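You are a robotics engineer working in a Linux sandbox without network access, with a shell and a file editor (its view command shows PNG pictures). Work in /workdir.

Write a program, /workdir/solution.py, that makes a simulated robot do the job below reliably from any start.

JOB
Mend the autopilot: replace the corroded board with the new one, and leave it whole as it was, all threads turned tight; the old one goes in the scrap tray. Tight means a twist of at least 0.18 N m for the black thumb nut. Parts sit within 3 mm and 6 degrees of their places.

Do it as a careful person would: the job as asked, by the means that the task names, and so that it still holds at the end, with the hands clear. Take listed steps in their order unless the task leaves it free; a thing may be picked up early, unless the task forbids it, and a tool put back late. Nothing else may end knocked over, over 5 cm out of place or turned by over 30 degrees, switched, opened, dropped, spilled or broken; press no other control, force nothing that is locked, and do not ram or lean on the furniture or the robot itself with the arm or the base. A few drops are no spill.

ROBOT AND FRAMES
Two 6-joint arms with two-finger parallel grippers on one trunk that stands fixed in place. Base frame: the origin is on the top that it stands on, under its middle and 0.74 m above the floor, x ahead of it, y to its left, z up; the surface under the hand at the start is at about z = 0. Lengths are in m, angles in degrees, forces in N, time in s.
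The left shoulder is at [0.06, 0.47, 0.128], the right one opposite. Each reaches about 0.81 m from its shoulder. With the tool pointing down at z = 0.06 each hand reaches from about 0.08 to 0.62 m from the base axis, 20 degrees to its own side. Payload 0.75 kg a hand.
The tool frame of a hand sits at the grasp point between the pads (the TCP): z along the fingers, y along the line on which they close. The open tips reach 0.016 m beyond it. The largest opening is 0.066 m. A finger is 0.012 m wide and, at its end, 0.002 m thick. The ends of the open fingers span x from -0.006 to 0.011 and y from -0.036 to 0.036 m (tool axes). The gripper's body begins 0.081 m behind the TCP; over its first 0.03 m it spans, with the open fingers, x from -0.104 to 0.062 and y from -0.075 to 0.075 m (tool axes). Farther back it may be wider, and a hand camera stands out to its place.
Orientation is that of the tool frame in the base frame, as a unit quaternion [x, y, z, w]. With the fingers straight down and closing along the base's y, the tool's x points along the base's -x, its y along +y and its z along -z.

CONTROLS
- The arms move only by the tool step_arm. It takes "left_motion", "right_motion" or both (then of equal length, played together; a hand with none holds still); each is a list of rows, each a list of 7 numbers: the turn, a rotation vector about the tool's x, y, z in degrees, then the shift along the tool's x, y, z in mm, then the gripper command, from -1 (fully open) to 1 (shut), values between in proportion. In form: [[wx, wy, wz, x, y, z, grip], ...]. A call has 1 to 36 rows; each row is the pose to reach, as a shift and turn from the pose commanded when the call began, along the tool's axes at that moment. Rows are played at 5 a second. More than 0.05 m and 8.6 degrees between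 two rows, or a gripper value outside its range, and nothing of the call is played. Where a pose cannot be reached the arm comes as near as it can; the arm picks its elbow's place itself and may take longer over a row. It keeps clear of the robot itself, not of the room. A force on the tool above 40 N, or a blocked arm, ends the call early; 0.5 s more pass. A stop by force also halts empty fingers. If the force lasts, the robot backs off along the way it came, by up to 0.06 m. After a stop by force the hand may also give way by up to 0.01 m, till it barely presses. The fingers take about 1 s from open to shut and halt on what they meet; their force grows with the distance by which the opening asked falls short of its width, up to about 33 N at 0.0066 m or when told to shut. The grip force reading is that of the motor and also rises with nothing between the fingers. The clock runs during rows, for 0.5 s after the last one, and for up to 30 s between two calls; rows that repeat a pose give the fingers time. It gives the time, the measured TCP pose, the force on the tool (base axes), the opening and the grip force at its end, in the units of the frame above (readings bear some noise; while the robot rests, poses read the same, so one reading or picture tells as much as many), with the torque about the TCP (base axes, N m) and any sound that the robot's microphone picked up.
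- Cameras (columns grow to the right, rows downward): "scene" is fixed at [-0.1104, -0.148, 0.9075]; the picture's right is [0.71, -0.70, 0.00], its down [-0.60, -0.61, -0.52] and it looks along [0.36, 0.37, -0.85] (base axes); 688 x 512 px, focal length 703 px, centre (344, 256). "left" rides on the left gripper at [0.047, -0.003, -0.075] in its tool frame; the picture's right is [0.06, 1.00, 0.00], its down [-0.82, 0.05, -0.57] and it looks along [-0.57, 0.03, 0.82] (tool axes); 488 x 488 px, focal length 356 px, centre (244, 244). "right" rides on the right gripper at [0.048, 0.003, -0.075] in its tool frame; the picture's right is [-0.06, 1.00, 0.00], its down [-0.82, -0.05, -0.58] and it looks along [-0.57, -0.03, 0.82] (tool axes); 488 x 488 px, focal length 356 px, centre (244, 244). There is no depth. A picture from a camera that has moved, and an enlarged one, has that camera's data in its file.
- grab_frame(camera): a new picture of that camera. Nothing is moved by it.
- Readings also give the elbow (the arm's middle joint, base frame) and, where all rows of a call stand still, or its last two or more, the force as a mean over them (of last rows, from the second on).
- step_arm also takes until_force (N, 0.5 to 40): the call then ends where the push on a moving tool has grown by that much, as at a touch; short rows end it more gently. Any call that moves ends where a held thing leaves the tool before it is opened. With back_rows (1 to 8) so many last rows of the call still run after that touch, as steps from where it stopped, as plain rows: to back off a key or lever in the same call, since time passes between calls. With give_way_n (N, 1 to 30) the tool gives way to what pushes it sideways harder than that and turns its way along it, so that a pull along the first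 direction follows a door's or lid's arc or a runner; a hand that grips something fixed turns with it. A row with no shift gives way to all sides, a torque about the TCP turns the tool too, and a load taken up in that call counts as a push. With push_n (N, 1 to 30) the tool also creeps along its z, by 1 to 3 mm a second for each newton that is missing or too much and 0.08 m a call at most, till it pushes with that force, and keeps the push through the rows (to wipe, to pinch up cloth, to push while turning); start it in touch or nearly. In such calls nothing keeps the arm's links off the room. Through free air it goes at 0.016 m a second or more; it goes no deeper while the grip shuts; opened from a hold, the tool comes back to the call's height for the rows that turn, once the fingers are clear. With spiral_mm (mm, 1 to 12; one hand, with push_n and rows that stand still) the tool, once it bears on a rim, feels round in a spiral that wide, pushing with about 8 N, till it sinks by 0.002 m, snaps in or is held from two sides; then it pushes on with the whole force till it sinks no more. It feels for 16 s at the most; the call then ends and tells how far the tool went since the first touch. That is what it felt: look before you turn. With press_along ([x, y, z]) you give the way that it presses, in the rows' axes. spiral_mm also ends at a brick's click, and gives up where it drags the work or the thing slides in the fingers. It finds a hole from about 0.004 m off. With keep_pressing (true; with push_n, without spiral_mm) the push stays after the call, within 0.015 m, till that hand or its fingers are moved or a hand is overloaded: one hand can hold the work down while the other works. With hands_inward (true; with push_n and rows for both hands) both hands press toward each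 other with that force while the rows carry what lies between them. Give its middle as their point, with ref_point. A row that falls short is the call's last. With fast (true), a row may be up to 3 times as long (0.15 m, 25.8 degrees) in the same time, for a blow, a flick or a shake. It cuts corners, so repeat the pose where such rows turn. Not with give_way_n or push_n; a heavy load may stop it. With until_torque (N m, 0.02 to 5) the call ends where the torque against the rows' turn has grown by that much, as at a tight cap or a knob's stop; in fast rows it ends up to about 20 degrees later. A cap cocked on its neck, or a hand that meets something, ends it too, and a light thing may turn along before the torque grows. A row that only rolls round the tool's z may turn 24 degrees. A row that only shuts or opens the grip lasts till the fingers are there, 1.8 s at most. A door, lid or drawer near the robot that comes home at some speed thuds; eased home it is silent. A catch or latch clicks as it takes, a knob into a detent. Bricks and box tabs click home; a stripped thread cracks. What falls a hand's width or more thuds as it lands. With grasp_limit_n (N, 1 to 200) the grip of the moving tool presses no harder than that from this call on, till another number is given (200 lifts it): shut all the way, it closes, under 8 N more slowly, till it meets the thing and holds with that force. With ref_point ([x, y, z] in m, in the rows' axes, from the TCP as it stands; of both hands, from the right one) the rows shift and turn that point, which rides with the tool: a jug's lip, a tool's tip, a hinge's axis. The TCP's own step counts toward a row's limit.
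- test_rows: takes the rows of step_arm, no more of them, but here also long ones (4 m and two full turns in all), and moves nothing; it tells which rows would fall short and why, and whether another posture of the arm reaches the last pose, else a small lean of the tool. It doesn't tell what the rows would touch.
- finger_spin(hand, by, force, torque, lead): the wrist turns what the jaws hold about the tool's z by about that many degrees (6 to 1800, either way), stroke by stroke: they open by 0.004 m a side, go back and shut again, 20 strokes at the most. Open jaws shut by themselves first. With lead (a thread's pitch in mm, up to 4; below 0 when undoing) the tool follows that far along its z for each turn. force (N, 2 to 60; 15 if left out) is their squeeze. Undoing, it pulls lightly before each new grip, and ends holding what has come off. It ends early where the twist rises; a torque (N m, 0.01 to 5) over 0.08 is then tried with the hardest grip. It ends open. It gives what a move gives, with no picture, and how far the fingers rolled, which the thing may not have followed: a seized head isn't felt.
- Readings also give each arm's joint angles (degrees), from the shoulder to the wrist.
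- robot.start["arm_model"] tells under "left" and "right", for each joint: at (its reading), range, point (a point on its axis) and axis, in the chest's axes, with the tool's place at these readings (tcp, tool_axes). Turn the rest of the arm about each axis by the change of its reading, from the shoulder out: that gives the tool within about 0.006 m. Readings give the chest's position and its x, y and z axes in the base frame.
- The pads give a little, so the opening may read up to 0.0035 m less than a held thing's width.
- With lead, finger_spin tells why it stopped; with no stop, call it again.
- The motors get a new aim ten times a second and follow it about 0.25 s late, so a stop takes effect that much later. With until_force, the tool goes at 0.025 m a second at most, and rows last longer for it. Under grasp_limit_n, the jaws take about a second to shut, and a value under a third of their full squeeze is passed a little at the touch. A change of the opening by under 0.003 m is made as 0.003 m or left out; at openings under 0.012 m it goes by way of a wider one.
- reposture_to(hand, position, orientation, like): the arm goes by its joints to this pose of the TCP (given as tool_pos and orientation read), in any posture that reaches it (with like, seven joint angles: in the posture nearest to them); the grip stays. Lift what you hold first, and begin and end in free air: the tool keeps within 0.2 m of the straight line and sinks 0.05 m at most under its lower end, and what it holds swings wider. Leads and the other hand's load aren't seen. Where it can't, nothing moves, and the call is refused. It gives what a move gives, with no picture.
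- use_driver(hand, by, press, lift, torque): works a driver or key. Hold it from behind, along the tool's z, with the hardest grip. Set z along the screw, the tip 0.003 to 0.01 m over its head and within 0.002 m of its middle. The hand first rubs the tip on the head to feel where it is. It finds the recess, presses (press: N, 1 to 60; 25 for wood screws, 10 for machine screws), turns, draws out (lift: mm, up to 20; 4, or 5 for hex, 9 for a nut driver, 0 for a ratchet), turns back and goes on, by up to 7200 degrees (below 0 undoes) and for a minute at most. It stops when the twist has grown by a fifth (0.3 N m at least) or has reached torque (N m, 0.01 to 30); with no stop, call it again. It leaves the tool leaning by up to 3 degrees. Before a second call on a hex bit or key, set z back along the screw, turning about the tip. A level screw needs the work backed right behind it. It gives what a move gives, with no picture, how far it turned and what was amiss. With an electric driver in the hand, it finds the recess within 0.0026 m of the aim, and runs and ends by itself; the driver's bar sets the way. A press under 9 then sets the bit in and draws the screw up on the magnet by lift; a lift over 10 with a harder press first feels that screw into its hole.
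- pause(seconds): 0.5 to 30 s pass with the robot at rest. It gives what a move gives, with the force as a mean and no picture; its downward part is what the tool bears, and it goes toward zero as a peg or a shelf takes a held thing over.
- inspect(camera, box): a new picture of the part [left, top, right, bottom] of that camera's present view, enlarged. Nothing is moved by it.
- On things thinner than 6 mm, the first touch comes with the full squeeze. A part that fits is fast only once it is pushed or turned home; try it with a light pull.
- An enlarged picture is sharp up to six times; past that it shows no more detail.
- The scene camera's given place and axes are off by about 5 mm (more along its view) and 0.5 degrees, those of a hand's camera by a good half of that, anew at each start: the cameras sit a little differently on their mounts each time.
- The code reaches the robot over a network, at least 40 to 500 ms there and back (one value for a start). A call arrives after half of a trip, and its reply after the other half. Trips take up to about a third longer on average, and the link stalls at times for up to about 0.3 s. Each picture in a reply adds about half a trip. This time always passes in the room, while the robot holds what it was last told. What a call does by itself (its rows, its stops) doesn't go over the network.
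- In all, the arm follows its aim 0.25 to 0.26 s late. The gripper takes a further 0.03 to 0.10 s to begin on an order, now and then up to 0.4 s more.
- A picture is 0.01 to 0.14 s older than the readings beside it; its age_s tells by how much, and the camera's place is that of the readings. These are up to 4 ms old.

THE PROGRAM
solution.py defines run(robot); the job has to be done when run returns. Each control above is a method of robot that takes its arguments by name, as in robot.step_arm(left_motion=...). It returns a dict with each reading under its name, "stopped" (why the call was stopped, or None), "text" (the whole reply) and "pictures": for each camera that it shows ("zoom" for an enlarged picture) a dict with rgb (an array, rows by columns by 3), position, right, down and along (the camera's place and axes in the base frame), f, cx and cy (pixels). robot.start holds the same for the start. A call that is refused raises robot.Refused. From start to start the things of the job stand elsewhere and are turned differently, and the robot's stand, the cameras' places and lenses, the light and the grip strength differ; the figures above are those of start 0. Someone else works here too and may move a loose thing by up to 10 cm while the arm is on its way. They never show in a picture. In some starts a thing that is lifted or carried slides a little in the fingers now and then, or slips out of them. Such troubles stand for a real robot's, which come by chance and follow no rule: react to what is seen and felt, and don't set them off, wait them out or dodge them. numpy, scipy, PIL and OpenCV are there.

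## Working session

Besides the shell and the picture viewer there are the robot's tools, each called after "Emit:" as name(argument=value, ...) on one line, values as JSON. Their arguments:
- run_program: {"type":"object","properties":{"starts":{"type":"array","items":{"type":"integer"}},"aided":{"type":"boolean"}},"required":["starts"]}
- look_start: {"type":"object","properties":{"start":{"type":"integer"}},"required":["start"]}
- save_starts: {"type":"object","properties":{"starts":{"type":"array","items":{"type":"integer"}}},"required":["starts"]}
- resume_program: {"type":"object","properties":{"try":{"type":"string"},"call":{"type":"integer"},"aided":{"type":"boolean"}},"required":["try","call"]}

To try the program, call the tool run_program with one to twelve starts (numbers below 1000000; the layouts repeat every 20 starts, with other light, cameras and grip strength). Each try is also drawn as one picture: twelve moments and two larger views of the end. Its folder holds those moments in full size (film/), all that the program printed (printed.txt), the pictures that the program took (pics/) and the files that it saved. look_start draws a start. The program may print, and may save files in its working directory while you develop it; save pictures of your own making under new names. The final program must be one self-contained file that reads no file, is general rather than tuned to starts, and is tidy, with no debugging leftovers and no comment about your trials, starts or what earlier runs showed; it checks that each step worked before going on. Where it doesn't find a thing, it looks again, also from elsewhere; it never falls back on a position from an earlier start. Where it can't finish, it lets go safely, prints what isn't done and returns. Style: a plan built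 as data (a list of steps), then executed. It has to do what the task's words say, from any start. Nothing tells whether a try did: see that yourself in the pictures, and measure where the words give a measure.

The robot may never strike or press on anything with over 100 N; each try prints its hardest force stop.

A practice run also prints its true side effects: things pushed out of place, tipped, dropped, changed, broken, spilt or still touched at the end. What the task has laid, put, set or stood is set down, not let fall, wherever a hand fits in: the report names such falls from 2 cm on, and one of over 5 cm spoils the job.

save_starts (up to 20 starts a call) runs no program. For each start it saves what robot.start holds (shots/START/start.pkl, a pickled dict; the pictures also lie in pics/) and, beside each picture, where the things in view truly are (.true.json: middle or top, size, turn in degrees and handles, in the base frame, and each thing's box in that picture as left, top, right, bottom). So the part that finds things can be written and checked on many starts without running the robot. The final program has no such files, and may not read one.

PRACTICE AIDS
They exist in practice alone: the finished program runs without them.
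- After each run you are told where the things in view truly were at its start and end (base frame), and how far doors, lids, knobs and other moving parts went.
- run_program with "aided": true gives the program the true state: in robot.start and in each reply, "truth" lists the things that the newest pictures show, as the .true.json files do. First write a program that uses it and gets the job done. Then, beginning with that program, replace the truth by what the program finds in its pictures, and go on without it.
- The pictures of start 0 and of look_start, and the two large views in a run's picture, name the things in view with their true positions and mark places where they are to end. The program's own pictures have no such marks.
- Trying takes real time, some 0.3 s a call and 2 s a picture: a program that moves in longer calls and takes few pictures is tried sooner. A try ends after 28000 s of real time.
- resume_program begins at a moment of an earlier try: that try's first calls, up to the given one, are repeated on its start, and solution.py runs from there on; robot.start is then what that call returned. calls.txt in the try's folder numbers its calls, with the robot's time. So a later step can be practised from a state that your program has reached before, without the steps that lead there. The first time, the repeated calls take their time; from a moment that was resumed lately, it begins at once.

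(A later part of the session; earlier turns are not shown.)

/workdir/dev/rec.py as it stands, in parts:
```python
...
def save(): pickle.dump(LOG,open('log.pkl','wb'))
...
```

```bash
cd /workdir && cat src/f_arm.py src/g_bench.py
```

```text
# ---------------------------------------------------------------- an arm

WIDE_OPEN = 66.0
FINGER = np.array([(1, 1.5, 14, 2), (6.5, 1.5, 14, 2), (-1.5, 4, 4, 4), (7, 4, 4, 4), (-5, 8, -12, 6.5), (8, 8, -12, 6.5),
                   (-9, 13.5, -32, 10), (9, 13.5, -32, 10), (-14, 20, -58, 15), (10, 20, -58, 15)])
PALM = np.r_[grid([-42, 0, 42], [-55, 0, 55], [-101], [21]), grid([-82], [0], [-104, -135], [26]),
             [(47, 0, -85, 18), (0, 0, -145, 45), (0, 0, -195, 50)]]


def hand_spheres(opening):
    """Spheres (x, y, z, radius) in the tool frame that cover the hand."""
    finger = FINGER + (0, opening / 2, 0, 0)
    return np.r_[finger, finger * (1, -1, 1, 1), PALM]


def paced(steps):
    """Shares of a way, none longer than one in so many steps, with a soft start and end."""
    count = int(np.ceil(steps)) + 2
    speed = np.minimum(np.minimum(np.arange(count) + 1, count - np.arange(count)), 3)
    return (np.cumsum(speed) / speed.sum())[:, None]


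class Arm:
    """One arm, moved in true poses. Its commands allow for the joints' sag and friction.

    A joint comes to rest short of its command by its slack, on the side that it came from.
    astray is how far the present command lies from the one that this model gives for the present posture.
    """

    SAG = np.array([0.0, 0.12, 0.12, 0.7, 0.7, 0.0])
    GIVE = np.array([0.25, 0.22, 0.33, 0.7, 0.7, 0.7])
    JITTER = np.array([0.07, 0.12, 0.15, 0.12, 0.18, 0.12])

    def __init__(self, robot, hand):
        self.robot, self.hand = robot, hand
        self.chain = Chain(robot.start, hand)
        self.skew = Skew(self.chain)
        self.slack = np.array([0.3, 0.65, 0.5, 0.12, 0.12, 0.3])
        self.side, self.astray = np.zeros(6), np.zeros(6)
        self.unsure = np.array([np.diag([1.0, (0.4 * width) ** 2]) for width in self.slack])
        self.grip, self.load, self.held_width = -1.0, None, 0.0
        self.hold, self.anchor, self.jarred = np.eye(4), np.eye(4), False
        self._read(robot.start)
        view = View(robot.start["pictures"][hand])
        self.white = view.white
        view.pose = inv(read_pose(robot.start, hand)) @ view.pose
        fit = locate(view, fingers_shape(self.opening), np.eye(4), doubt(3.0, 0.3, view.pose[:3, 3]))
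        self.mount = inv(fit.pose) @ view.pose if fit.support > 0.5 else view.pose

    # ---- where it is

    def _read(self, reply):
        rough = np.array(reply[self.hand + "_joint angles"])[JOINTS]
        exact = self.chain.solve(read_pose(reply, self.hand))
        self.q = exact if np.abs(exact - rough).max() < 3 else rough
        self.opening = reply[self.hand + "_opening"] * 1000
        self.twist = -float(np.array(reply[self.hand + "_torque"]) @ read_pose(reply, self.hand)[:3, 2])
        self.heard = " ".join(line for line in reply["text"].splitlines() if line.startswith("heard"))

    @property
    def payload(self):
        return self.load.mass if self.load else 0.0

    @property
    def pose(self):
        return self.pose_at(self.q)

    @property
    def roll(self):
        """The last joint's angle about the tool's z."""
        return self.q[5] * self.chain.sense

    def pose_at(self, q):
        return nudge(self.chain.forward(q), self.skew.mean(q, self.payload))

    def joints_for(self, goal, rounds=3):
        """The joint readings at which the tool truly stands at the goal."""
        q = self.chain.solve(goal)
        for _ in range(rounds):
            q = self.chain.solve(nudge(goal, -self.skew.mean(q, self.payload)))
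        return q

    def reaches(self, goal):
        return bool(np.isfinite(self.chain.strain(self.joints_for(goal))))

    def body(self, tool, q, opening):
        """The centres and radii of spheres that cover the hand and the forearm."""
        spheres = hand_spheres(opening)
        elbow, wrist = self.chain.frames(q)[1][..., 2:3, :], apply(tool, self.chain.wrist[None])
        forearm = wrist + (elbow - wrist) * np.array([[0.25], [0.5], [0.75]])
        return np.concatenate([apply(tool, spheres[:, :3]), forearm], axis=-2), np.r_[spheres[:, 3], 45, 35, 35]

    def room(self, tool, q, boxes, opening, spare=0.0):
        """The least clearance from the boxes, as a share of that wanted: little at the fingertips, more farther back."""
        centres, radii = self.body(tool, q, opening)
        back = 16 - apply(inv(tool), centres)[..., 2]
        return ((distances(centres, boxes) - radii) / (spare + np.clip(2 + 0.25 * back, 2, 35))).min(axis=-1)

    # ---- commands

    def _aim(self, q, side):
        """The joint command under which the arm comes to rest at q."""
        _, _, own, held = self.chain.mechanics(q)
        return q - self.SAG * own - self.GIVE * self.payload * held + side * self.slack

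    @property
    def command(self):
        return self._aim(self.q, self.side) + self.astray

    def _note(self, command):
        self.astray = command - self._aim(self.q, self.side)

    def _forget(self):
        """After a call that has changed the command in a way of its own."""
        self.astray = np.zeros(6)
        self.unsure[:, 0, 0] += 1.0

    def _adapt(self, command, moved, travelled):
        """A Kalman step per joint on the offset of the command and on the slack."""
        self._note(command)
        for j, P in enumerate(self.unsure):
            P += np.diag([0.03 ** 2 + (travelled / 120) ** 2, 0.005 ** 2 + (travelled / 4000) ** 2])
            if not moved[j] and self.astray[j] * self.side[j] <= 0:
                self.astray[j] = np.clip(self.astray[j], -2 * self.slack[j], 2 * self.slack[j])
                continue
            row = np.array([1.0, self.side[j]])
            gain = P @ row / (row @ P @ row + self.JITTER[j] ** 2)
            P -= np.outer(gain, row @ P)
            self.slack[j] = np.clip(self.slack[j] + gain[1] * self.astray[j], 0.02, 1.4)
            self.astray[j] *= 1 - gain @ row

    def _step(self, rows, **options):
        """One call of step_arm. Returns why it stopped, if it did."""
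        try:
            reply = self.robot.step_arm(**{self.hand + "_motion": np.asarray(rows, float).tolist()}, **options)
        except self.robot.Refused as refusal:
            raise Mishap(f"a move of the {self.hand} arm was refused: {refusal}") from refusal
        self._read(reply)
        if reply["stopped"]:
            self._forget()
        thing = self.load
        if thing and (self.opening < self.held_width - 4 or "left the tool" in (reply["stopped"] or "")):
            thing.lose(self.pose @ self.hold, slipped=True)
            self.carry(None)
            raise Mishap(f"the {thing.name} slipped out of the fingers")
        return reply["stopped"]

    def _play(self, joints, sides, free=True, **options):
        """Runs through joint angles, each with the sides of the slack to take up; free means in free air."""
        for first in range(0, len(joints), 32):
            part, side = joints[first:first + 32], sides[first:first + 32]
            aims, before = np.vstack([self.command, self._aim(part, side)]), self.q
            d = gap(self.chain.forward(aims[:-1]), self.chain.forward(aims[1:]))
            counts = np.maximum(norm(d[:, :3], axis=1) / 47, norm(d[:, 3:], axis=1) / 8.2).astype(int) + 1
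            steps = np.vstack([np.linspace(a, b, n + 1)[1:] for a, b, n in zip(aims, aims[1:], counts)])
            steps = inv(self.chain.forward(aims[0])) @ self.chain.forward(steps)
            stopped = self._step(np.c_[rotvec(steps), steps[:, :3, 3], np.full(len(steps), self.grip)], **options)
            if stopped:
                self.side = side[norm(part - self.q, axis=1).argmin()]
                if "until_force" not in options:
                    raise Mishap(f"the {self.hand} arm met something in its way")
                return stopped
            self.side = side[-1]
            if free:
                moved = self.q * self.side > (np.vstack([before, part]) * self.side).min(axis=0) + 0.05
                self._adapt(aims[-1], moved, norm(gap(self.chain.forward(before), self.chain.forward(self.q))))
            else:
                self._note(aims[-1])
        return None

    def _follow(self, joints, **options):
        """Runs through joint angles, taking up each joint's slack as it turns round."""
        joints = np.vstack([joints, joints[-1]])
        side, farthest, sides = self.side, self.q, []
        for q, ahead in zip(joints, np.vstack([joints[1:], joints[-1]])):
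            turned = ((ahead - farthest) * side <= 0) & (np.abs(ahead - farthest) > 0.12)
            side = np.where(turned, np.sign(ahead - farthest), side)
            farthest = np.where((q - farthest) * side > 0, q, farthest)
            sides.append(side)
        return self._play(joints, np.array(sides), **options)

    def work(self, rows, **options):
        """Plays rows in the tool's axes, in touch with something."""
        command, before, self.grip = self.command, self.q, rows[-1][6]
        stopped = self._step(rows, **options)
        self.side = np.where(np.abs(self.q - before) > 0.3, np.sign(self.q - before), self.side)
        if not stopped:
            self._note(self.chain.solve(self.chain.forward(command) @ pose(rows[-1][3:6], spin(rows[-1][:3]))))
        return stopped

    # ---- moves

    def _reachable(self, goal):
        q = self.joints_for(goal)
        if q[2] < 18 or abs(q[5]) > 174 or q[4] > 125:
            raise Mishap(f"the {self.hand} arm can't reach that far")
        return q

    def glide(self, goal, pace=12.0, **options):
        """Moves along the straight line."""
        start = self.chain.forward(self.q)
        d = gap(start, self.chain.forward(self._reachable(goal)))
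        return self._follow(self.chain.solve(nudge(start, d * paced(max(norm(d[:3]) / pace, norm(d[3:]) / 5)))), **options)

    def travel(self, goal, boxes):
        """Moves by the joints, rising and drawing in as far as it takes to keep clear of the boxes."""
        end, choices = self._reachable(goal), grid([0, 50, 110, 190], [0, 50, 110, 190], [590, 460])
        vias = [self.joints_for(self.chain.within_reach(shift(z=choices[:, k]) @ T, choices[:, 2]), 1)
                for k, T in enumerate((self.pose, goal))]
        for k, own in enumerate((self.q, end)):
            vias[k][(choices[:, k] == 0) & (choices[:, 2] > 500)] = own
            vias[k][np.isinf(self.chain.strain(vias[k]))] = own
        routes = np.stack(np.broadcast_arrays(self.q, *vias, end), axis=1)
        q = routes[:, :-1, None] + np.diff(routes, axis=1)[:, :, None] * np.linspace(0, 1, 20)[:, None]
        tools = self.pose_at(q)
        room = self.room(tools, q, boxes, self.opening, spare=20)
        if self.load:
            room = np.minimum(room, distances(apply(tools @ self.hold, self.load.shape.frame), boxes).min(axis=-1) / 30)
        d = gap(tools[:, :, :-1], tools[:, :, 1:])
        steps = np.maximum(norm(d[..., :3], axis=-1) / 30, norm(d[..., 3:], axis=-1) / 6.5)
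        cost = np.sum((steps + 0.02) * (1 + 40 * np.maximum(1 - room[..., 1:], 0) ** 2), axis=(1, 2))
        best = np.argmin(cost + 2 * np.sum(steps.sum(axis=2) > 0, axis=1))
        if room[best].min() < min(0, room[best, 0, 0] - 0.1):
            raise Mishap(f"the {self.hand} arm finds no clear way")
        legs = zip(routes[best], routes[best, 1:], steps[best].max(axis=1) * 19)
        self._follow(np.vstack([a + (b - a) * paced(n) for a, b, n in legs if n > 0] or [end]))

    def settle(self, goal, within):
        """Comes to rest at the goal with every joint's slack taken up for a move down; it asks less with each try."""
        q, onward = self._reachable(goal), self.joints_for(shift(z=-10) @ goal)
        side = np.where(np.abs(onward - q) > 0.12, np.sign(onward - q), np.where(self.side == 0, 1.0, self.side))
        for limit in within * 1.2 ** np.arange(7):
            miss = gap(self.pose, goal)
            if norm(miss[:2]) < limit and abs(miss[2]) < 1 + limit and norm(miss[3:]) < 0.8 * limit:
                return
            back = ((q - self.q) * side < -0.05) | (self.side != side)
            behind = np.where(back, q - 0.4 * side, self.q)
            self._play(np.array([behind] * 3 + [(behind + q) / 2, q, q]), np.array([np.where(back, -side, side)] * 2 + [side] * 4))

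    def lower(self, goal, depths=(5, 11, 17)):
        """Goes down till something bears the load. Returns how far above the goal it ends."""
        self.jarred = True
        for depth in depths:
            stopped = self.glide(shift(z=-depth) @ goal, pace=5, free=False, until_force=14)
            height = self.pose[2, 3] - goal[2, 3]
            if stopped or height + depth > 2.5:
                break
        return height

    def press(self, newtons):
        """Bears straight down with about that force where the tool is; with none, no joint presses either way."""
        side, held = self.side, self.chain.mechanics(self.q)[3]
        now = self.q + self.command - self._aim(self.q, 0)
        then = self.q + self.GIVE * held * newtons / 9.81
        self._play(now + (then - now) * np.array([[0.35], [0.7], [1], [1], [1]]), np.zeros((5, 6)), free=False)
        command, self.side = self.command, side
        self._note(command)

    def carry(self, thing, hold=np.eye(4)):
        """Notes what the hand holds from now on, and where."""
        command = self.command
        self.load, self.held_width = thing, self.opening
        self.hold, self.anchor, self.jarred = hold, hold, False
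        self._note(command)

    def fingers_to(self, opening):
        if opening == 0 or abs(opening - self.opening) > 2:
            self.work([[0] * 6 + [1 - 2 * opening / WIDE_OPEN]])

    def roll_to(self, roll, rise=(0, 0, 0), **options):
        """Rolls the tool to that angle of the last joint, and shifts the command by rise, in base axes."""
        by, move = roll - self.roll, self.pose[:3, :3].T @ rise
        count = int(np.ceil(abs(by) / 23.5))
        shares = [*np.linspace(0, 1, count + 1)[1:], 1, 1]
        return self.work([[0, 0, by * share, *(move * share), self.grip] for share in shares], **options)

    # ---- its camera

    def look(self):
        view = View(self.robot.grab_frame(camera=self.hand)["pictures"][self.hand], self.white)
        view.pose = self.pose @ self.mount
        view.blockers = [(fingers_shape(self.opening, 0.8), inv(self.mount))]
        if self.load:
            self._measure_hold(view)
            view.blockers.append((self.load.shape, inv(self.mount) @ self.hold))
        return view

    def _measure_hold(self, view):
        """Finds how the load lies between the pads. It may have slid down; that it has swung needs clear signs."""
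        tool, anchor = self.pose, self.anchor
        axes = np.kron(np.eye(2), tool[:3, :3])
        best, margin = Fit(tool @ self.hold, 0.4, 0.3), 0.0
        for slide, swing in ((0.4, 0.25), (2.5, 3.0), (7.0, 10.0)):
            spread = doubt((slide, 0.4, slide), (0.7, swing, 0.7), (0, 0, 10) - anchor[:3, 3])
            fit = locate(view, self.load.shape, tool @ anchor, axes @ spread @ axes.T + doubt((0, 0, 5), 0))
            if fit.quality > best.quality + margin:
                best, self.hold = fit, inv(tool) @ fit.pose
                self.anchor = self.hold if margin else anchor
            if best.quality > (0.58 if margin else 0.7 + self.jarred):
                break
            margin = 0.02 if self.jarred else 0.1
        self.jarred = False

    def blur(self, T):
        """The covariance with which a thing at T seems out of place for want of knowing the tool's true pose."""
        L = lever(T[:3, 3] - self.pose[:3, 3])
        return L @ (2.0 * self.skew.covariance(self.q, self.payload) + doubt(1.0, 0.4)) @ L.T

    def correct(self, view, fit, T, spread):
        """Learns the tool's true pose from the fit of a thing that stands at T, within that spread."""
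        tool = self.pose
        back = inv(lever(T[:3, 3] - tool[:3, 3]))
        noise = back @ (inv(fit.information / 4 + inv(doubt(30, 10))) + spread) @ back.T
        self.skew.learn(self.q, self.payload, gap(self.chain.forward(self.q), T @ inv(fit.pose) @ tool), noise)
        view.pose, fit.pose = self.pose @ self.mount, self.pose @ inv(tool) @ fit.pose


# ---------------------------------------------------------------- the things on the bench

SHOVE = 180.0


class Grasps:
    """Ways to hold a thing: tool poses in its frame and their costs, its width, and the opening to come with."""

    def __init__(self, width, opening, tips, yaws, leans, along=(0,), best=0.0, middle=3.7):
        yaw, lean, along = grid(yaws, leans, along).T
        axes = turn(z=yaw) @ DOWN @ turn(y=lean)
        lowest = apply(axes, [(-1.25, 0, 16), (8.7, 0, 16)])[..., 2].min(axis=-1)
        pad = apply(axes, (middle, 0, 10))
        self.poses = shift(-pad[:, 0], along - pad[:, 1], tips - lowest) @ axes
        self.costs = 0.6 * ((lean - best) / 40) ** 2 + np.abs(along) / 10
        self.width, self.opening = width, opening


class Thing:
    """Something on the bench: it lies by itself, is on another thing, or is in a hand.

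    period is the turn after which it looks the same. seat is its place in the autopilot, and
    hovers are the heights over the seat at which the hand pauses to look; the first is clear of it.
    fast tells whether it is screwed on.
    """

    def __init__(self, name, shape, period=360, grasps=None, seat=None, hovers=(), mass=0.0, needed=True):
        self.name, self.shape, self.period, self.grasps = name, shape, period, grasps
        self.seat, self.hovers, self.mass, self.needed = seat, hovers, mass, needed
        self.fast = self.threaded
        self.put(None)

    def put(self, local, on=None, spread=3.0):
        """Notes its pose, in the frame of what it is on, and by how many mm that may be off."""
        self.local, self.on, self.spread = local, on, spread
        self.lost = self.slipped = False

    def lose(self, T, slipped=False):
        """Notes that it has to be looked for, starting from T."""
        self.put(flatten(T), spread=15.0)
        self.lost, self.slipped = True, slipped

    @property
    def threaded(self):
        return self.period < 90

    @property
    def root(self):
        return self.on or self

    @property
    def pose(self):
        if self.on is None:
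            return self.local
        return None if self.on.pose is None else self.on.pose @ self.local


def make_things():
    leans = np.arange(-40, 41, 10)
    cover = Grasps(13.5, 40, 92, (90, 270), leans)
    bar = Grasps(16, 36, 2.5, (90, 270), leans, along=(0, -55, 55))
    nut = Grasps(26.5, 42, 3.5, range(0, 360, 30), (0, -20, 20, -40, 40), middle=0)
    board = Grasps(12, 36, 51, (0, 180), np.arange(-60, 61, 7.5), best=-12)
    things = [Thing("autopilot", autopilot_shape()), Thing("leaflet", leaflet_shape(), needed=False),
              Thing("tray", tray_shape(), 90), Thing("stand", stand_shape(), 180),
              Thing("cover", cover_shape(), 180, cover, shift(z=16), (112,), 0.27),
              Thing("bar", bar_shape(), 180, bar, shift(z=86.7), (55, 31))]
    for name, y in zip(("left nut", "right nut"), STUDS):
        things.append(Thing(name, nut_shape(), 10, nut, shift(0, y, 104), (42, 21)))
    for name, y in zip(("new board", "old board", "second board", "third board"), (SLOTS[0], *SLOTS)):
        things.append(Thing(name, board_shape(), 180, board, shift(0, y, 20), (80, 22)))
    return {thing.name: thing for thing in things}


class Bench:
    """What is known of where the things are, and how pictures keep that up to date."""

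    def __init__(self):
        self.things = make_things()
        self.autopilot = self["autopilot"]
        for thing in self.things.values():
            if thing.seat is not None:
                thing.put(thing.seat, self.autopilot)
        self["new board"].put(ON_STAND, self["stand"])

    def __getitem__(self, name):
        return self.things[name]

    def placed(self):
        return [thing for thing in self.things.values() if thing.pose is not None]

    def loose(self):
        return [thing for thing in self.placed() if thing.on is None and thing is not self.autopilot]

    def whole(self, root):
        """The shape of a thing with all that is on it."""
        shape = Shape().join(root.shape, np.eye(4))
        shape.probes = root.shape.probes
        for other in self.things.values():
            if other.on is root:
                shape.join(other.shape, other.local)
        return shape

    def scene(self, root):
        """The other things, which may hide it."""
        return [(thing.shape, thing.pose) for thing in self.placed() if thing.root is not root and not thing.lost]

    def boxes(self, without=None):
        return fixtures() + [(thing.pose @ middle, half) for thing in self.placed() if thing is not without
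                             for middle, half in thing.shape.boxes]

    def take_bearings(self, view, arm):
        """Corrects the arm's true pose by the autopilot, if enough of that is in view."""
        T, shape, scene = self.autopilot.pose, self.whole(self.autopilot), self.scene(self.autopilot)
        if view.contour(shape, T, scene)[2].sum() < 50:
            return False
        fit = locate(view, shape, T, arm.blur(T), scene)
        if fit.support < 0.45 or fit.count < 50:
            return False
        arm.correct(view, fit, T, np.zeros((6, 6)))
        return True

    def _fit_part(self, view, thing, T, spread):
        scene = [(other.shape, other.pose) for other in self.placed() if other is not thing and not other.lost]
        return locate(view, thing.shape, T, doubt(spread, 3.0), scene)

    def check_seat(self, view, thing):
        """Sees that a part sits in its place in the autopilot."""
        fit = self._fit_part(view, thing, thing.pose, 3.0)
        if fit.quality < 0.3:
            raise Mishap(f"the {thing.name} isn't seen in its place")
        if fit.quality > 0.5 and not near(fit.pose, thing.pose, 6, 6):
            thing.put(inv(self.autopilot.pose) @ fit.pose, self.autopilot)
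            raise Mishap(f"the {thing.name} doesn't sit right")

    def fallen_back(self, view, thing):
        """Looks in its seat, or on its stand, for a part that has slipped out of the fingers."""
        homes = [(thing.seat, self.autopilot)]
        if thing is self["new board"]:
            homes.append((ON_STAND, self["stand"]))
        for local, on in homes:
            for T in shift(z=[4, 22]) @ on.pose @ local:
                if view.sees(apply(T, thing.shape.frame)).mean() > 0.7:
                    fit = self._fit_part(view, thing, T, (3, 3, 6))
                    if fit.quality > 0.55 and fit.count > 20 and near(fit.pose, T, 15, 15):
                        thing.put(inv(on.pose) @ fit.pose, on)
                        return True
        return False

    def _candidates(self, view, thing, reach):
        """Poses that the colours in view suggest, within reach of where the thing last was."""
        places = grid(np.arange(-40, 760, 7), np.arange(-580, 581, 7), [0])
        if thing.pose is not None:
            places = places[norm(places[:, :2] - thing.pose[:2, 3], axis=1) < reach]
        yaws = np.arange(-50, 51, 5.0) if thing.period == 360 else np.arange(0, thing.period, 10.0)
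        found = scan(view, thing.shape, turn(z=yaws), places[view.sees(places, border=-80)])
        others = [other.pose for other in self.placed() if other.root is not thing and not other.lost]
        return [T for _, T in found if not any(near(T, other, 22) for other in others)]

    def find(self, view, arm, thing, reach=SHOVE):
        """Looks for a thing that lies by itself. Both its edges and its colours have to bear it out."""
        shape, scene, best, merit = self.whole(thing), self.scene(thing), None, 0.55
        view.mask(scene)
        starts = [(T, 6.0, 0.0) for T in self._candidates(view, thing, reach)]
        if thing.pose is not None:
            starts = [(thing.pose, thing.spread, 0.05)] + [s for s in starts if not near(s[0], thing.pose, thing.spread + 3, 8)]
        for T, spread, bonus in starts:
            blur = arm.blur(T) if arm else doubt(5, 0.4, view.pose[:3, 3] - T[:3, 3])
            fit = locate(view, shape, T, sliding(spread, min(spread, 4)) + blur, scene)
            agreement = view.agreement(shape, fit.pose)
            worth = fit.quality + 0.2 * agreement + bonus
            if fit.count > 10 and (agreement > 0.2 or fit.quality > 0.7) and worth > merit:
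                best, merit = fit, worth
                if bonus and fit.quality > 0.65:
                    break
        if best:
            self._accept(view, arm, thing, best)
        return bool(best)

    def _accept(self, view, arm, thing, fit):
        if arm and fit.quality > 0.5:
            arm.correct(view, fit, flatten(fit.pose), sliding(50, 30))
        way = fit.pose[:3, 3] - view.pose[:3, 3]
        T = flatten(pose(-way * fit.pose[2, 3] / min(way[2], -100)) @ fit.pose)
        turns = np.round(yaw_of((np.eye(4) if thing.pose is None else thing.pose) @ inv(T)) / thing.period)
        thing.put(nudge(T, np.r_[0, 0, 0, 0, 0, turns * thing.period]), spread=2.0 if arm else 10.0)

    def refresh(self, view):
        """Follows up the things that the scene camera no longer shows in their places."""
        for thing in self.loose():
            view.mask(self.scene(thing))
            if view.agreement(thing.shape, thing.pose) < -0.2:
                before, spread = thing.pose, thing.spread
                if self.find(view, None, thing) and near(before, thing.pose, 20, 15):
                    thing.put(before, spread=spread)
```

```bash
cd /workdir && python3 -c "
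from PIL import Image
n=['275_left','278_left','289_left','291_left','294_left','299_left']
W=Image.new('RGB',(488*3,488*2))
for i,k in enumerate(n):
    W.paste(Image.open(f'runs/025_start103/pics/{k}.png').convert('RGB'),(488*(i%3),488*(i//3)))
W.save('/tmp/m.png')
"; sed -n 232,256p runs/025_start103/calls.txt; cat runs/025_start103/pics/278_left.json; echo; cat runs/025_start103/pics/291_left.json
```

```text
232 578.0 s step_arm
233 582.1 s step_arm
234 582.4 s grab_frame
235 584.4 s step_arm
236 587.0 s step_arm
237 587.2 s grab_frame
238 590.2 s step_arm
239 592.1 s step_arm
240 593.5 s step_arm
241 596.1 s step_arm
242 597.8 s step_arm
243 599.4 s step_arm
244 602.0 s step_arm
245 605.7 s step_arm
246 607.0 s step_arm
247 607.3 s grab_frame
248 612.6 s step_arm
249 612.8 s grab_frame
250 614.8 s step_arm
251 617.4 s step_arm
252 617.7 s grab_frame
253 620.8 s step_arm
254 622.2 s step_arm
255 624.6 s step_arm
256 631.0 s step_arm
{"position": [0.3812, 0.4262, 0.1889], "right": [0.992, 0.1127, -0.0558], "down": [0.1095, -0.5555, 0.8242], "along": [0.0619, -0.8239, -0.5634], "f": 356.3, "cx": 244.0, "cy": 244.0, "age_s": 0.038}
{"position": [0.383, 0.459, 0.2458], "right": [0.9858, 0.1599, -0.0514], "down": [0.1319, -0.5472, 0.8266], "along": [0.104, -0.8216, -0.5605], "f": 356.3, "cx": 244.0, "cy": 244.0, "age_s": 0.039}
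```

View /tmp/m.png

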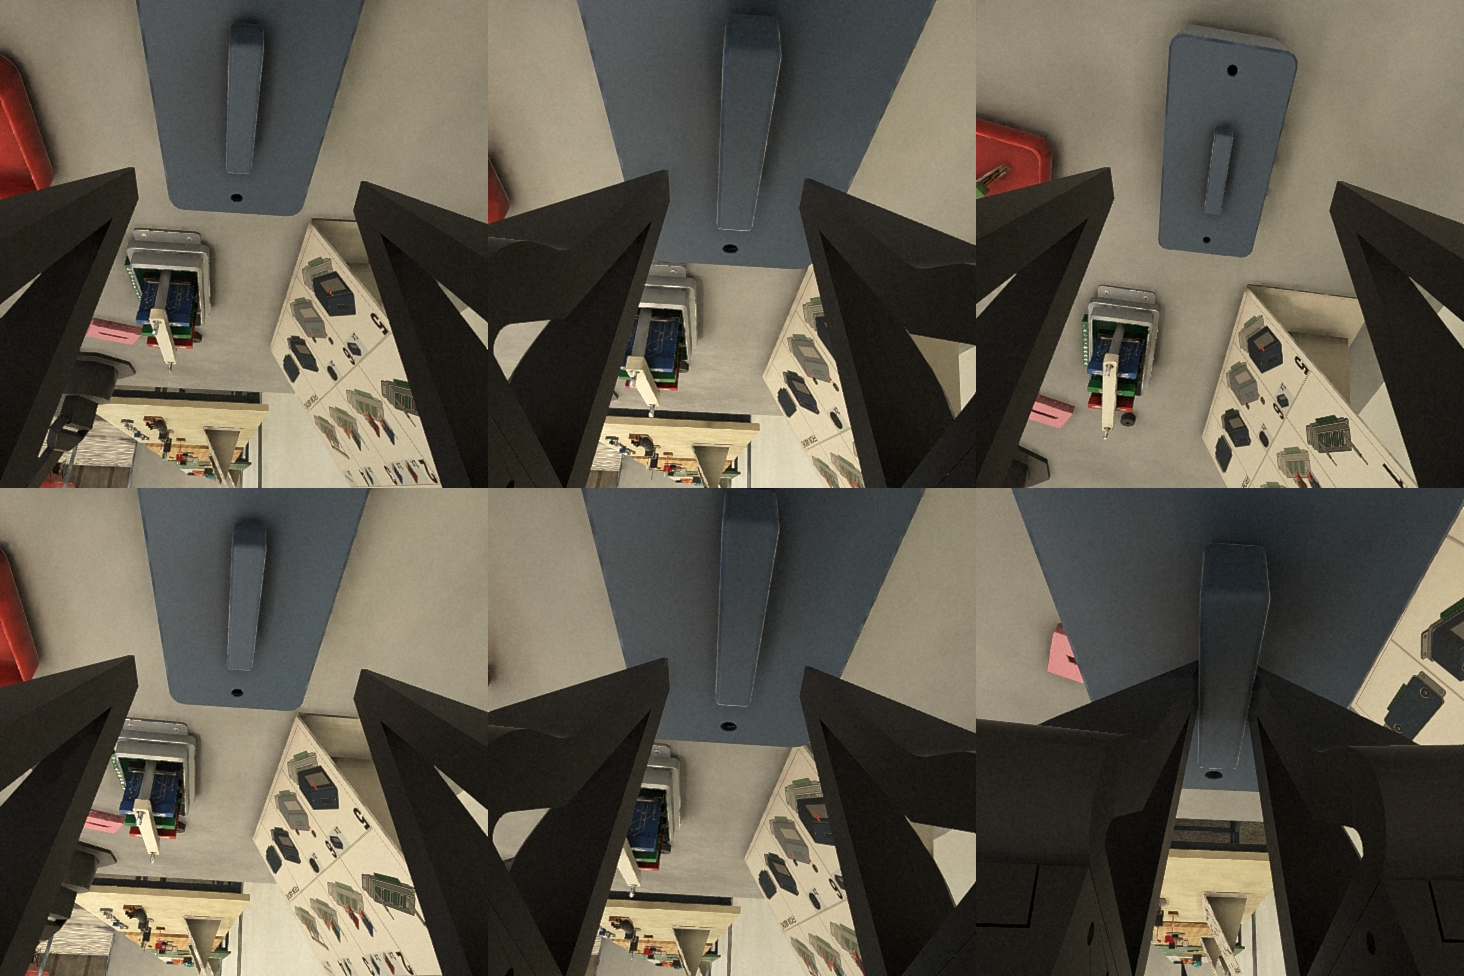

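```bash
cd /workdir && cat src/a_geom.py src/b_shapes.py src/c_view.py
```

```text
"""Mends the autopilot: opens it, swaps the corroded board for the new one and closes it tight.

Lengths are in mm and angles in degrees. Poses are 4 x 4 matrices, often stacks of them.
The job itself is the list PLAN at the end of the file.
"""

from functools import cached_property

import cv2
import numpy as np
from scipy.spatial.transform import Rotation


class Stuck(Exception):
    """A step can't be finished."""


class Mishap(Exception):
    """A try at a step has gone wrong; the step may be tried again."""


# ---------------------------------------------------------------- geometry

UP = np.array([0.0, 0.0, 1.0])
inv = np.linalg.inv
norm = np.linalg.norm


def unit(v):
    return np.asarray(v, float) / norm(v, axis=-1, keepdims=True)


def vector(*parts):
    return np.stack(np.broadcast_arrays(*parts), axis=-1).astype(float)


def grid(*axes):
    return vector(*np.meshgrid(*axes, indexing="ij")).reshape(-1, len(axes))


def spin(turns):
    """Rotation matrices from rotation vectors."""
    turns = np.array(turns, float)
    return Rotation.from_rotvec(turns.reshape(-1, 3), degrees=True).as_matrix().reshape(turns.shape + (3,))


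def pose(place=(0, 0, 0), axes=np.eye(3)):
    T = np.zeros(np.broadcast_shapes(np.shape(place)[:-1], axes.shape[:-2]) + (4, 4))
    T[..., :3, :3], T[..., :3, 3], T[..., 3, 3] = axes, place, 1
    return T


def shift(x=0.0, y=0.0, z=0.0):
    return pose(vector(x, y, z))


def turn(x=0.0, y=0.0, z=0.0):
    return pose(axes=spin(vector(x, y, z)))


def upright(columns):
    """The rotation matrix nearest to these three rounded axes."""
    return Rotation.from_matrix(np.transpose(columns)).as_matrix()


def rotvec(T):
    turns = Rotation.from_matrix(T[..., :3, :3].reshape(-1, 3, 3)).as_rotvec(degrees=True)
    return turns.reshape(T.shape[:-2] + (3,))


def apply(T, points):
    place = T[..., :3, 3] if np.ndim(points) == 1 else T[..., None, :3, 3]
    return np.asarray(points, float) @ np.swapaxes(T[..., :3, :3], -1, -2) + place


def gap(A, B):
    """The shift and the turn, in base axes, that take pose A to pose B."""
    return np.concatenate([B[..., :3, 3] - A[..., :3, 3], rotvec(B @ inv(A))], axis=-1)


def nudge(T, d):
    """Pose T shifted by d[:3] and turned about its own origin by d[3:], in base axes."""
    return pose(T[..., :3, 3] + d[..., :3], spin(d[..., 3:]) @ T[..., :3, :3])


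def near(A, B, distance, angle=180.0):
    d = gap(A, B)
    return norm(d[:3]) < distance and norm(d[3:]) < angle


def yaw_of(T):
    return np.degrees(np.arctan2(T[1, 0] - T[0, 1], T[0, 0] + T[1, 1]))


def flatten(T):
    """The pose nearest to T that stands upright on the table."""
    return shift(*T[:2, 3]) @ turn(z=yaw_of(T))


def lever(arm):
    """How a small shift and turn of one point shows at another, that far from it."""
    L = np.eye(6)
    L[:3, 3:] = np.radians(np.cross(np.eye(3), arm)).T
    return L


def doubt(place, angle, about=(0, 0, 0)):
    """A pose's covariance, from spreads of place and of angle about a point that far from its origin."""
    L = lever(-np.asarray(about, float))
    return L @ np.diag(np.r_[np.broadcast_to(place, 3), np.broadcast_to(angle, 3)] ** 2.0) @ L.T


def sliding(distance, angle):
    """The covariance of a thing that may have slid and turned on the table."""
    return doubt((distance, distance, 0.05), (0.05, 0.05, angle))


DOWN = turn(y=180)


# ---------------------------------------------------------------- shapes

def rounded(width, length, radius, steps=3):
    """The corners of a rectangle with rounded corners, counter-clockwise."""
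    if radius <= 0:
        return np.array([[1, 1], [-1, 1], [-1, -1], [1, -1]]) * [width / 2, length / 2]
    corners = []
    for k, centre in enumerate(rounded(width - 2 * radius, length - 2 * radius, 0)):
        a = (k + np.linspace(0, 1, steps + 1)) * np.pi / 2
        corners.append(centre + radius * np.c_[np.cos(a), np.sin(a)])
    return np.vstack(corners)


def circle(radius, steps=24):
    a = np.arange(steps) * 2 * np.pi / steps
    return radius * np.c_[np.cos(a), np.sin(a)]


def ring(outline, z, at=(0, 0)):
    return np.c_[np.add(outline, at), np.full(len(outline), float(z))]


def box(low, high, T=np.eye(4)):
    """A box as the pose of its middle and its half sizes."""
    return T @ pose(np.add(low, high) / 2), np.subtract(high, low) / 2


def distances(points, boxes):
    """How far each point lies outside the nearest box; negative inside."""
    least = np.full(points.shape[:-1], np.inf)
    for T, half in boxes:
        beyond = np.abs((points - T[:3, 3]) @ T[:3, :3]) - half
        least = np.minimum(least, norm(np.maximum(beyond, 0), axis=-1) + np.minimum(beyond.max(axis=-1), 0))
    return least


class Shape:
    """Convex solids, the edges that they show in a picture, and probes: points of a known colour."""

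    def __init__(self):
        self.solids, self.boxes, self.probes = [], [], {}
        self.edges = np.zeros((0, 4, 3))
        self.weights = np.zeros((0, 2))

    def _add_edges(self, start, end, first, second, crease, outline):
        rows = np.stack(np.broadcast_arrays(start, end, first, second), axis=1)
        self.edges = np.concatenate([self.edges, rows])
        self.weights = np.concatenate([self.weights, vector(crease, outline, np.zeros(len(rows)))[:, :2]])

    def solid(self, rings, crease=0.3, outline=1.0):
        """A stack of rings; crease and outline weigh its inner edges and its silhouette."""
        rings = np.array(rings, float)
        after = np.roll(rings, -1, axis=1)
        sides = unit(np.cross(after[:-1] - rings[:-1], rings[1:] - rings[:-1]))
        faces = [-UP, *sides, UP]
        for k in range(len(rings)):
            sharp = np.sum(faces[k] * faces[k + 1], axis=-1) < 0.8
            self._add_edges(rings[k], after[k], faces[k], faces[k + 1], crease * sharp, outline)
        for k, side in enumerate(sides):
            before = np.roll(side, 1, axis=0)
            sharp = np.sum(side * before, axis=-1) < 0.5
            self._add_edges(rings[k], rings[k + 1], side, before, crease * sharp, outline)
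        normals, corners = np.vstack([-UP, UP, *sides]), rings.reshape(-1, 3)
        self.solids.append((normals, (corners @ normals.T).max(axis=0)))
        self.boxes.append(box(corners.min(axis=0), corners.max(axis=0)))
        return self

    def block(self, width, length, low, high, radius=0.0, bevel=0.0, at=(0, 0), **weights):
        rings = [ring(rounded(width, length, radius), z, at) for z in (low, high - bevel)]
        if bevel:
            inner = rounded(width - 2 * bevel, length - 2 * bevel, max(radius - bevel, 0.1 * radius))
            rings.append(ring(inner, high, at))
        return self.solid(rings, **weights)

    def rod(self, radius, low, high, bevel=0.0, at=(0, 0), **weights):
        rings = [ring(circle(radius), z, at) for z in (low, high - bevel)]
        if bevel:
            rings.append(ring(circle(radius - bevel), high, at))
        return self.solid(rings, **weights)

    def mark(self, points, normal=UP, weight=1.0):
        """A closed line on a face: the border of a label, the rim of a hole."""
        points = np.array(points, float)
        self._add_edges(points, np.roll(points, -1, axis=0), normal, normal, weight, 0.0)
        return self

    def probe(self, colour, points):
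        self.probes[colour] = np.array(points, float)
        return self

    def join(self, other, T):
        """Adds the solids and edges of another shape that stands at T."""
        edges = other.edges @ T[:3, :3].T
        edges[:, :2] += T[:3, 3]
        self.edges, self.weights = np.concatenate([self.edges, edges]), np.concatenate([self.weights, other.weights])
        for normals, reach in other.solids:
            turned = normals @ T[:3, :3].T
            self.solids.append((turned, reach + turned @ T[:3, 3]))
        self.boxes += [(T @ middle, half) for middle, half in other.boxes]
        return self

    @cached_property
    def frame(self):
        """Points along the edges of its boxes."""
        points = []
        for middle, half in self.boxes:
            marks = grid(*(np.linspace(-1, 1, int(h // 18) + 2) for h in half))
            points.append(apply(middle, marks[np.sum(np.abs(marks) == 1, axis=1) > 1] * half))
        return np.vstack(points)

    def hidden(self, eye, points):
        """Which points the solids hide from the eye; all in the shape's own frame."""
        out = np.zeros(len(points), bool)
        rays = points - eye
        ways = unit(rays)
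        for (normals, reach), (middle, half) in zip(self.solids, self.boxes):
            toward = middle[:3, 3] - eye
            close = np.flatnonzero(~out & (toward @ toward - (ways @ toward) ** 2 < half @ half))
            if len(close):
                slope = rays[close] @ normals.T
                t = (reach - 0.2 - normals @ eye) / np.where(slope == 0, 1e-12, slope)
                enter = np.where(slope < 0, t, 0.0).max(axis=1)
                leave = np.where(slope >= 0, t, 1.0).min(axis=1)
                out[close] = enter < np.minimum(leave, 1.0)
        return out


# ---------------------------------------------------------------- pictures

HUES = {"red": (-3, 20, 0.6, 9.0), "pink": (15, 18, 0.22, 0.6), "blue": (131, 20, 0.15, 0.8), "green": (-142, 30, 0.2, 9.0)}
TABLE = grid(np.arange(-40, 520, 10), np.arange(-560, 561, 10), [0])


class View:
    """A picture with its lens, its camera's pose and the colour that the table has in this camera."""

    def __init__(self, picture, white=None):
        self.tone = np.asarray(picture["rgb"], np.float32)
        self.size = np.array(self.tone.shape[1::-1])
        self.f = float(picture["f"])
        self.centre = np.array([picture["cx"], picture["cy"]], float) - 0.5
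        axes = upright([picture["right"], picture["down"], picture["along"]])
        self.pose = pose(np.array(picture["position"]) * 1000, axes)
        self.blockers, self.maps, self.free = [], {}, np.ones(self.size[::-1] + 2, bool)
        self.logs = np.log(cv2.GaussianBlur(self.tone, (0, 0), 1.0) + 6)
        if white is None:
            u, v = self.project(TABLE[self.sees(TABLE)]).astype(int).T
            light = self.logs[v, u].sum(axis=1)
            white = np.median(self.logs[v, u][light >= np.percentile(light, 40)], axis=0)
        self.white = white

    def project(self, points):
        local = (points - self.pose[:3, 3]) @ self.pose[:3, :3]
        return local[..., :2] / np.maximum(local[..., 2:], 1.0) * self.f + self.centre

    def sees(self, points, scene=(), border=3):
        """Which points lie in the picture, hidden neither by the fingers nor by the scene."""
        pixels, eye = self.project(points), self.pose[:3, 3]
        ok = np.all((pixels > border) & (pixels < self.size - 1 - border), axis=1)
        ok &= (points - eye) @ self.pose[:3, 2] > 10
        for shape, T in [*[(s, self.pose @ L) for s, L in self.blockers], *scene]:
            back = inv(T)
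            ok[ok] = ~shape.hidden(apply(back, eye), apply(back, points[ok]))
        return ok

    def mask(self, scene):
        """From now on, colours count only where neither the fingers nor the things of the scene are."""
        coarse = grid(*(np.linspace(4, n - 5, 96) for n in self.size))
        rays = np.c_[(coarse - self.centre) / self.f, np.ones(len(coarse))] @ self.pose[:3, :3].T
        free = self.sees(self.pose[:3, 3] + rays * self.pose[2, 3] / np.maximum(-rays[:, 2:], 0.1), scene)
        self.free = np.pad(cv2.resize(free.reshape(96, 96).T.astype(np.float32), tuple(map(int, self.size))) > 0.9, 1)

    @cached_property
    def colours(self):
        """Each pixel's hue, depth of colour, lightness and warmth, all against the table."""
        red, green, blue = cv2.split((self.logs - self.white).astype(np.float32))
        hue, depth = np.degrees(np.arctan2(blue - green, red - green)), np.hypot(red - green, blue - green)
        light = (red + green + blue) / 3
        u, v = self.project(TABLE[self.sees(TABLE)]).astype(int).T
        grey = light[v, u][(depth[v, u] < 0.1) & (light[v, u] > -0.5)]
        return hue, depth, light - (np.median(grey) if len(grey) > 20 else 0.0), red - blue

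    def evidence(self, colour, points):
        """Per point: 1 where it shows the colour, -1 where it shows bare table, 0 where it may be hidden."""
        if colour not in self.maps:
            hue, depth, light, warmth = self.colours
            cream = (np.minimum(light, 0.25) + 3 * warmth > 0.33) & (light > -0.15) & (depth < 0.2)
            bare = (depth < 0.12) & (light > -0.45) & ~cream
            if colour in HUES:
                middle, width, least, most = HUES[colour]
                match = (np.abs(hue - middle) < width) & (depth > least) & (depth < most)
            else:
                match = {"black": (light < -0.6) & (depth < 0.16), "ink": light < -0.15, "cream": cream, "grey": bare}[colour]
            self.maps[colour] = np.pad(np.where(match, 1, -1 * bare), 1).astype(np.int8)
        u, v = np.moveaxis(np.clip(self.project(points) + 1.5, 0, self.size + 1).astype(np.int32), -1, 0)
        return self.maps[colour][v, u] * self.free[v, u]

    def agreement(self, shape, T):
        """How well the colours in view bear out that the shape stands at T, from -1 to 1."""
        marks = [self.evidence(colour, points[self.sees(points)])
                 for colour, points in ((colour, apply(T, points)) for colour, points in shape.probes.items())]
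        return min((float(m.mean()) for m in marks if len(m)), default=0.0)

    def contour(self, shape, T, scene=(), spacing=5.0):
        """The visible edges as points and directions in the shape's frame, with weights."""
        eye = apply(inv(T), self.pose[:3, 3])
        start, end, first, second = shape.edges.transpose(1, 0, 2)
        toward = unit(eye - (start + end) / 2)
        a, b = np.sum(first * toward, axis=1), np.sum(second * toward, axis=1)
        weight = np.where(a * b < 0, shape.weights[:, 1], shape.weights[:, 0] * (np.minimum(a, b) > 0.1))
        pixels = norm(self.project(apply(T, end)) - self.project(apply(T, start)), axis=1)
        total = np.r_[0, np.cumsum(np.minimum(pixels, 1500) * (weight > 0))]
        marks = np.arange(spacing / 2, total[-1], spacing)
        edge = np.searchsorted(total, marks) - 1
        ways = (end - start)[edge]
        points = start[edge] + ways * ((marks - total[edge]) / (total[edge + 1] - total[edge]))[:, None]
        ok = self.sees(apply(T, points), [(shape, T), *scene])
        return points[ok], ways[ok], weight[edge[ok]]

    def normals(self, T, points, ways):
        along = self.project(apply(T, points + 1e-3 * ways)) - self.project(apply(T, points))
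        return np.c_[-along[:, 1], along[:, 0]] / (norm(along, axis=1, keepdims=True) + 1e-12)

    def steps(self, pixels, normals, reach):
        """Along each normal: the offsets of the colour steps within reach, and their strengths."""
        offsets = np.arange(-reach - 3, reach + 3.01, 0.5)
        along = np.c_[normals[:, 1], -normals[:, 0]]
        profile = 0
        for side in (-2, -1, 0, 1, 2):
            grid = ((pixels + side * along)[:, None] + offsets[:, None] * normals[:, None]).astype(np.float32)
            profile = profile + cv2.remap(self.tone, grid[..., 0], grid[..., 1], cv2.INTER_LINEAR,
                                          borderMode=cv2.BORDER_REPLICATE) / 5
        kernel = np.arange(-5, 6) * np.exp(-np.arange(-5, 6) ** 2 / 6.0)
        kernel = (kernel / kernel[kernel > 0].sum()).astype(np.float32)
        slope = norm(cv2.filter2D(profile, -1, kernel[None]), axis=2)[:, 5:-5]
        low, mid, high = slope[:, :-2], slope[:, 1:-1], slope[:, 2:]
        peak = (mid > low) & (mid >= high)
        fine = 0.25 * (low - high) / np.minimum(low - 2 * mid + high, -1e-9)
        return offsets[6:-6] + fine * peak, mid * peak / (profile[:, 6:-6].mean(axis=2) + 24)

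    @cached_property
    def edge_maps(self):
        """For twelve directions, how clearly a colour step runs across each pixel."""
        tone = cv2.GaussianBlur(np.log(self.tone + 24), (0, 0), 1.0)
        gx, gy = (cv2.Sobel(tone, -1, dx, 1 - dx, scale=0.35) for dx in (1, 0))
        xx, xy, yy = (cv2.GaussianBlur((a * b).sum(axis=2), (0, 0), 1.0) for a, b in ((gx, gx), (gx, gy), (gy, gy)))
        maps = []
        for angle in np.arange(12) * np.pi / 12:
            c, s = float(np.cos(angle)), float(np.sin(angle))
            across = np.maximum(xx * c * c + 2 * xy * c * s + yy * s * s, 0)
            clear = np.sqrt(across) - 1.5 * np.sqrt(np.maximum(xx + yy - across, 0))
            maps.append(cv2.GaussianBlur(np.clip(clear / 0.15, 0, 1), (0, 0), 1.5))
        return maps


class Fit:
    """A shape's pose as found in a picture.

    support is the share of its edges that were seen, count is their number, and balance is
    that share among the edges that run across the level direction in which it is lowest.
    """

    def __init__(self, T, support=0.0, balance=0.0, count=0, information=np.zeros((6, 6))):
        self.pose, self.support, self.balance, self.count, self.information = T, support, balance, count, information

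    @property
    def quality(self):
        return (self.support + self.balance) / 2


def flow(view, T, points):
    """The points' pixels, and how these move with the six numbers of a nudge."""
    world = apply(T, points)
    local = apply(inv(view.pose), world)
    lens = np.zeros((len(points), 2, 3))
    lens[:, 0, 0] = lens[:, 1, 1] = 1
    lens[:, :, 2] = -local[:, :2] / local[:, 2:]
    lens = lens * (view.f / local[:, 2])[:, None, None] @ view.pose[:3, :3].T
    return view.project(world), np.dstack([lens, np.radians(np.cross((world - T[:3, 3])[:, None], lens))])


def refine(view, shape, start, prior, covariance, scene, reaches=(7, 4, 2.5)):
    """Pulls the shape's edges onto the nearest colour steps in the view."""
    T, belief = start, inv(covariance)
    for reach in reaches:
        points, ways, weight = view.contour(shape, T, scene, spacing=4.0)
        if len(points) < 12:
            return Fit(start)
        normals = view.normals(T, points, ways)
        pixels, jacobian = flow(view, T, points)
        slope = np.einsum("ni,nij->nj", normals, jacobian)
        offset, strength = view.steps(pixels, normals, reach)
        best = np.argsort(-strength, axis=1)[:, :3]
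        offset, strength = np.take_along_axis(offset, best, 1), np.take_along_axis(strength, best, 1)
        clear = np.clip((strength - 0.04) / 0.14, 0, 1)
        drift, d, rows = gap(prior, T), np.zeros(6), np.arange(len(weight))
        for width in reach * np.array([0.7, 0.5, 0.4, 0.3, 0.25, 0.25]):
            miss = offset - (slope @ d)[:, None]
            trust = clear * (strength / (strength.max(axis=1, keepdims=True) + 1e-9)) / (1 + (miss / width) ** 2) ** 2
            pick = trust.argmax(axis=1)
            w = weight * trust[rows, pick] / max(1.0, width) ** 2
            information = (slope * w[:, None]).T @ slope
            d = np.linalg.solve(information + belief, (slope * w[:, None]).T @ offset[rows, pick] - belief @ drift)
        T = nudge(T, d)
    seen = (clear * np.exp(-(miss / 1.2) ** 2)).max(axis=1)
    angles = np.radians(np.arange(0, 180, 10))
    across = weight[:, None] * (unit(slope[:, :2] + 1e-9) @ [np.cos(angles), np.sin(angles)]) ** 2
    balance = ((seen @ across + 1) / (across.sum(axis=0) + 3)).min()
    return Fit(T, float(weight @ seen / weight.sum()), float(balance), float(weight @ seen), information)


def guesses(view, shape, prior, covariance, scene, keep=3):
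    """The poses within the prior's spread at which the shape's edges meet most colour steps."""
    points, tangents, weight = view.contour(shape, prior, scene, spacing=7.0)
    if len(points) < 10:
        return []
    root = np.linalg.cholesky(covariance)
    _, jacobian = flow(view, prior, points)
    mean = jacobian.mean(axis=0) @ root
    radius = int(np.clip(2.5 * norm(mean, 2), 4, 70))
    _, size, ways = np.linalg.svd((jacobian @ root - mean).reshape(-1, 6) / np.sqrt(len(points)), full_matrices=False)
    counts = np.minimum((2.2 * size[:3] / 3.0 + 0.5).astype(int), (7, 3, 2))
    marks = [np.arange(-n, n + 1) * 2.2 / (n + 0.5) for n in counts]
    maps = [np.pad(m, 3 * radius) for m in view.edge_maps]
    found = []
    for steps in grid(*marks):
        d = steps @ ways[:3]
        d -= np.linalg.pinv(mean, rcond=0.05) @ mean @ d
        T = nudge(prior, root @ d)
        normals = view.normals(T, points, tangents)
        pixels = np.clip(np.round(view.project(apply(T, points))).astype(int), -2 * radius, view.size + 2 * radius - 1)
        bins = np.round(np.arctan2(normals[:, 1], normals[:, 0]) / np.pi * 12).astype(int) % 12
        score = np.zeros((2 * radius + 1,) * 2, np.float32)
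        for (u, v), k, w in zip(pixels + 2 * radius, bins, weight):
            score += np.float32(w) * maps[k][v:v + len(score), u:u + len(score)]
        v, u = np.unravel_index(score.argmax(), score.shape)
        found.append((score.max(), T, np.array([u, v]) - radius))
    poses = []
    for _, T, slide in sorted(found, key=lambda item: -item[0])[:keep]:
        goal = view.project(apply(T, points)) + slide
        for _ in range(3):
            pixels, jacobian = flow(view, T, points)
            A = jacobian.reshape(-1, 6) / np.sqrt(len(points))
            b = (goal - pixels).ravel() / np.sqrt(len(points))
            T = nudge(T, np.linalg.solve(A.T @ A + inv(covariance), A.T @ b - inv(covariance) @ gap(prior, T)))
        poses.append(T)
    return poses


def locate(view, shape, prior, covariance, scene=()):
    """The best fit of the shape's edges near the prior."""
    starts = [prior, *guesses(view, shape, prior, covariance, scene)]
    best = max((refine(view, shape, T, prior, covariance, scene) for T in starts), key=lambda fit: fit.count * fit.quality ** 2)
    return refine(view, shape, best.pose, prior, covariance, scene, reaches=(4, 2.5, 2))


def scan(view, shape, starts, places, keep=3):
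    """Of all starts shifted to all places, the distinct poses at which the probes meet their colours best."""
    score = np.zeros((len(starts), len(places)))
    for colour, points in shape.probes.items():
        for k, probes in enumerate(apply(starts, points)):
            score[k] += view.evidence(colour, places[:, None] + probes).mean(axis=1) / len(shape.probes)
    found = []
    while len(found) < keep and score.size and score.max() > 0.3:
        k, n = np.unravel_index(score.argmax(), score.shape)
        alike = np.outer(norm(gap(starts[k], starts)[:, 3:], axis=1) < 25, norm(places - places[n], axis=1) < 25)
        middle = np.nonzero(alike & (score > score.max() - 0.03))
        k = middle[0][len(middle[0]) // 2]
        found.append((float(score.max()), pose(places[middle[1]].mean(axis=0)) @ starts[k]))
        score[alike] = -1
    return found
```

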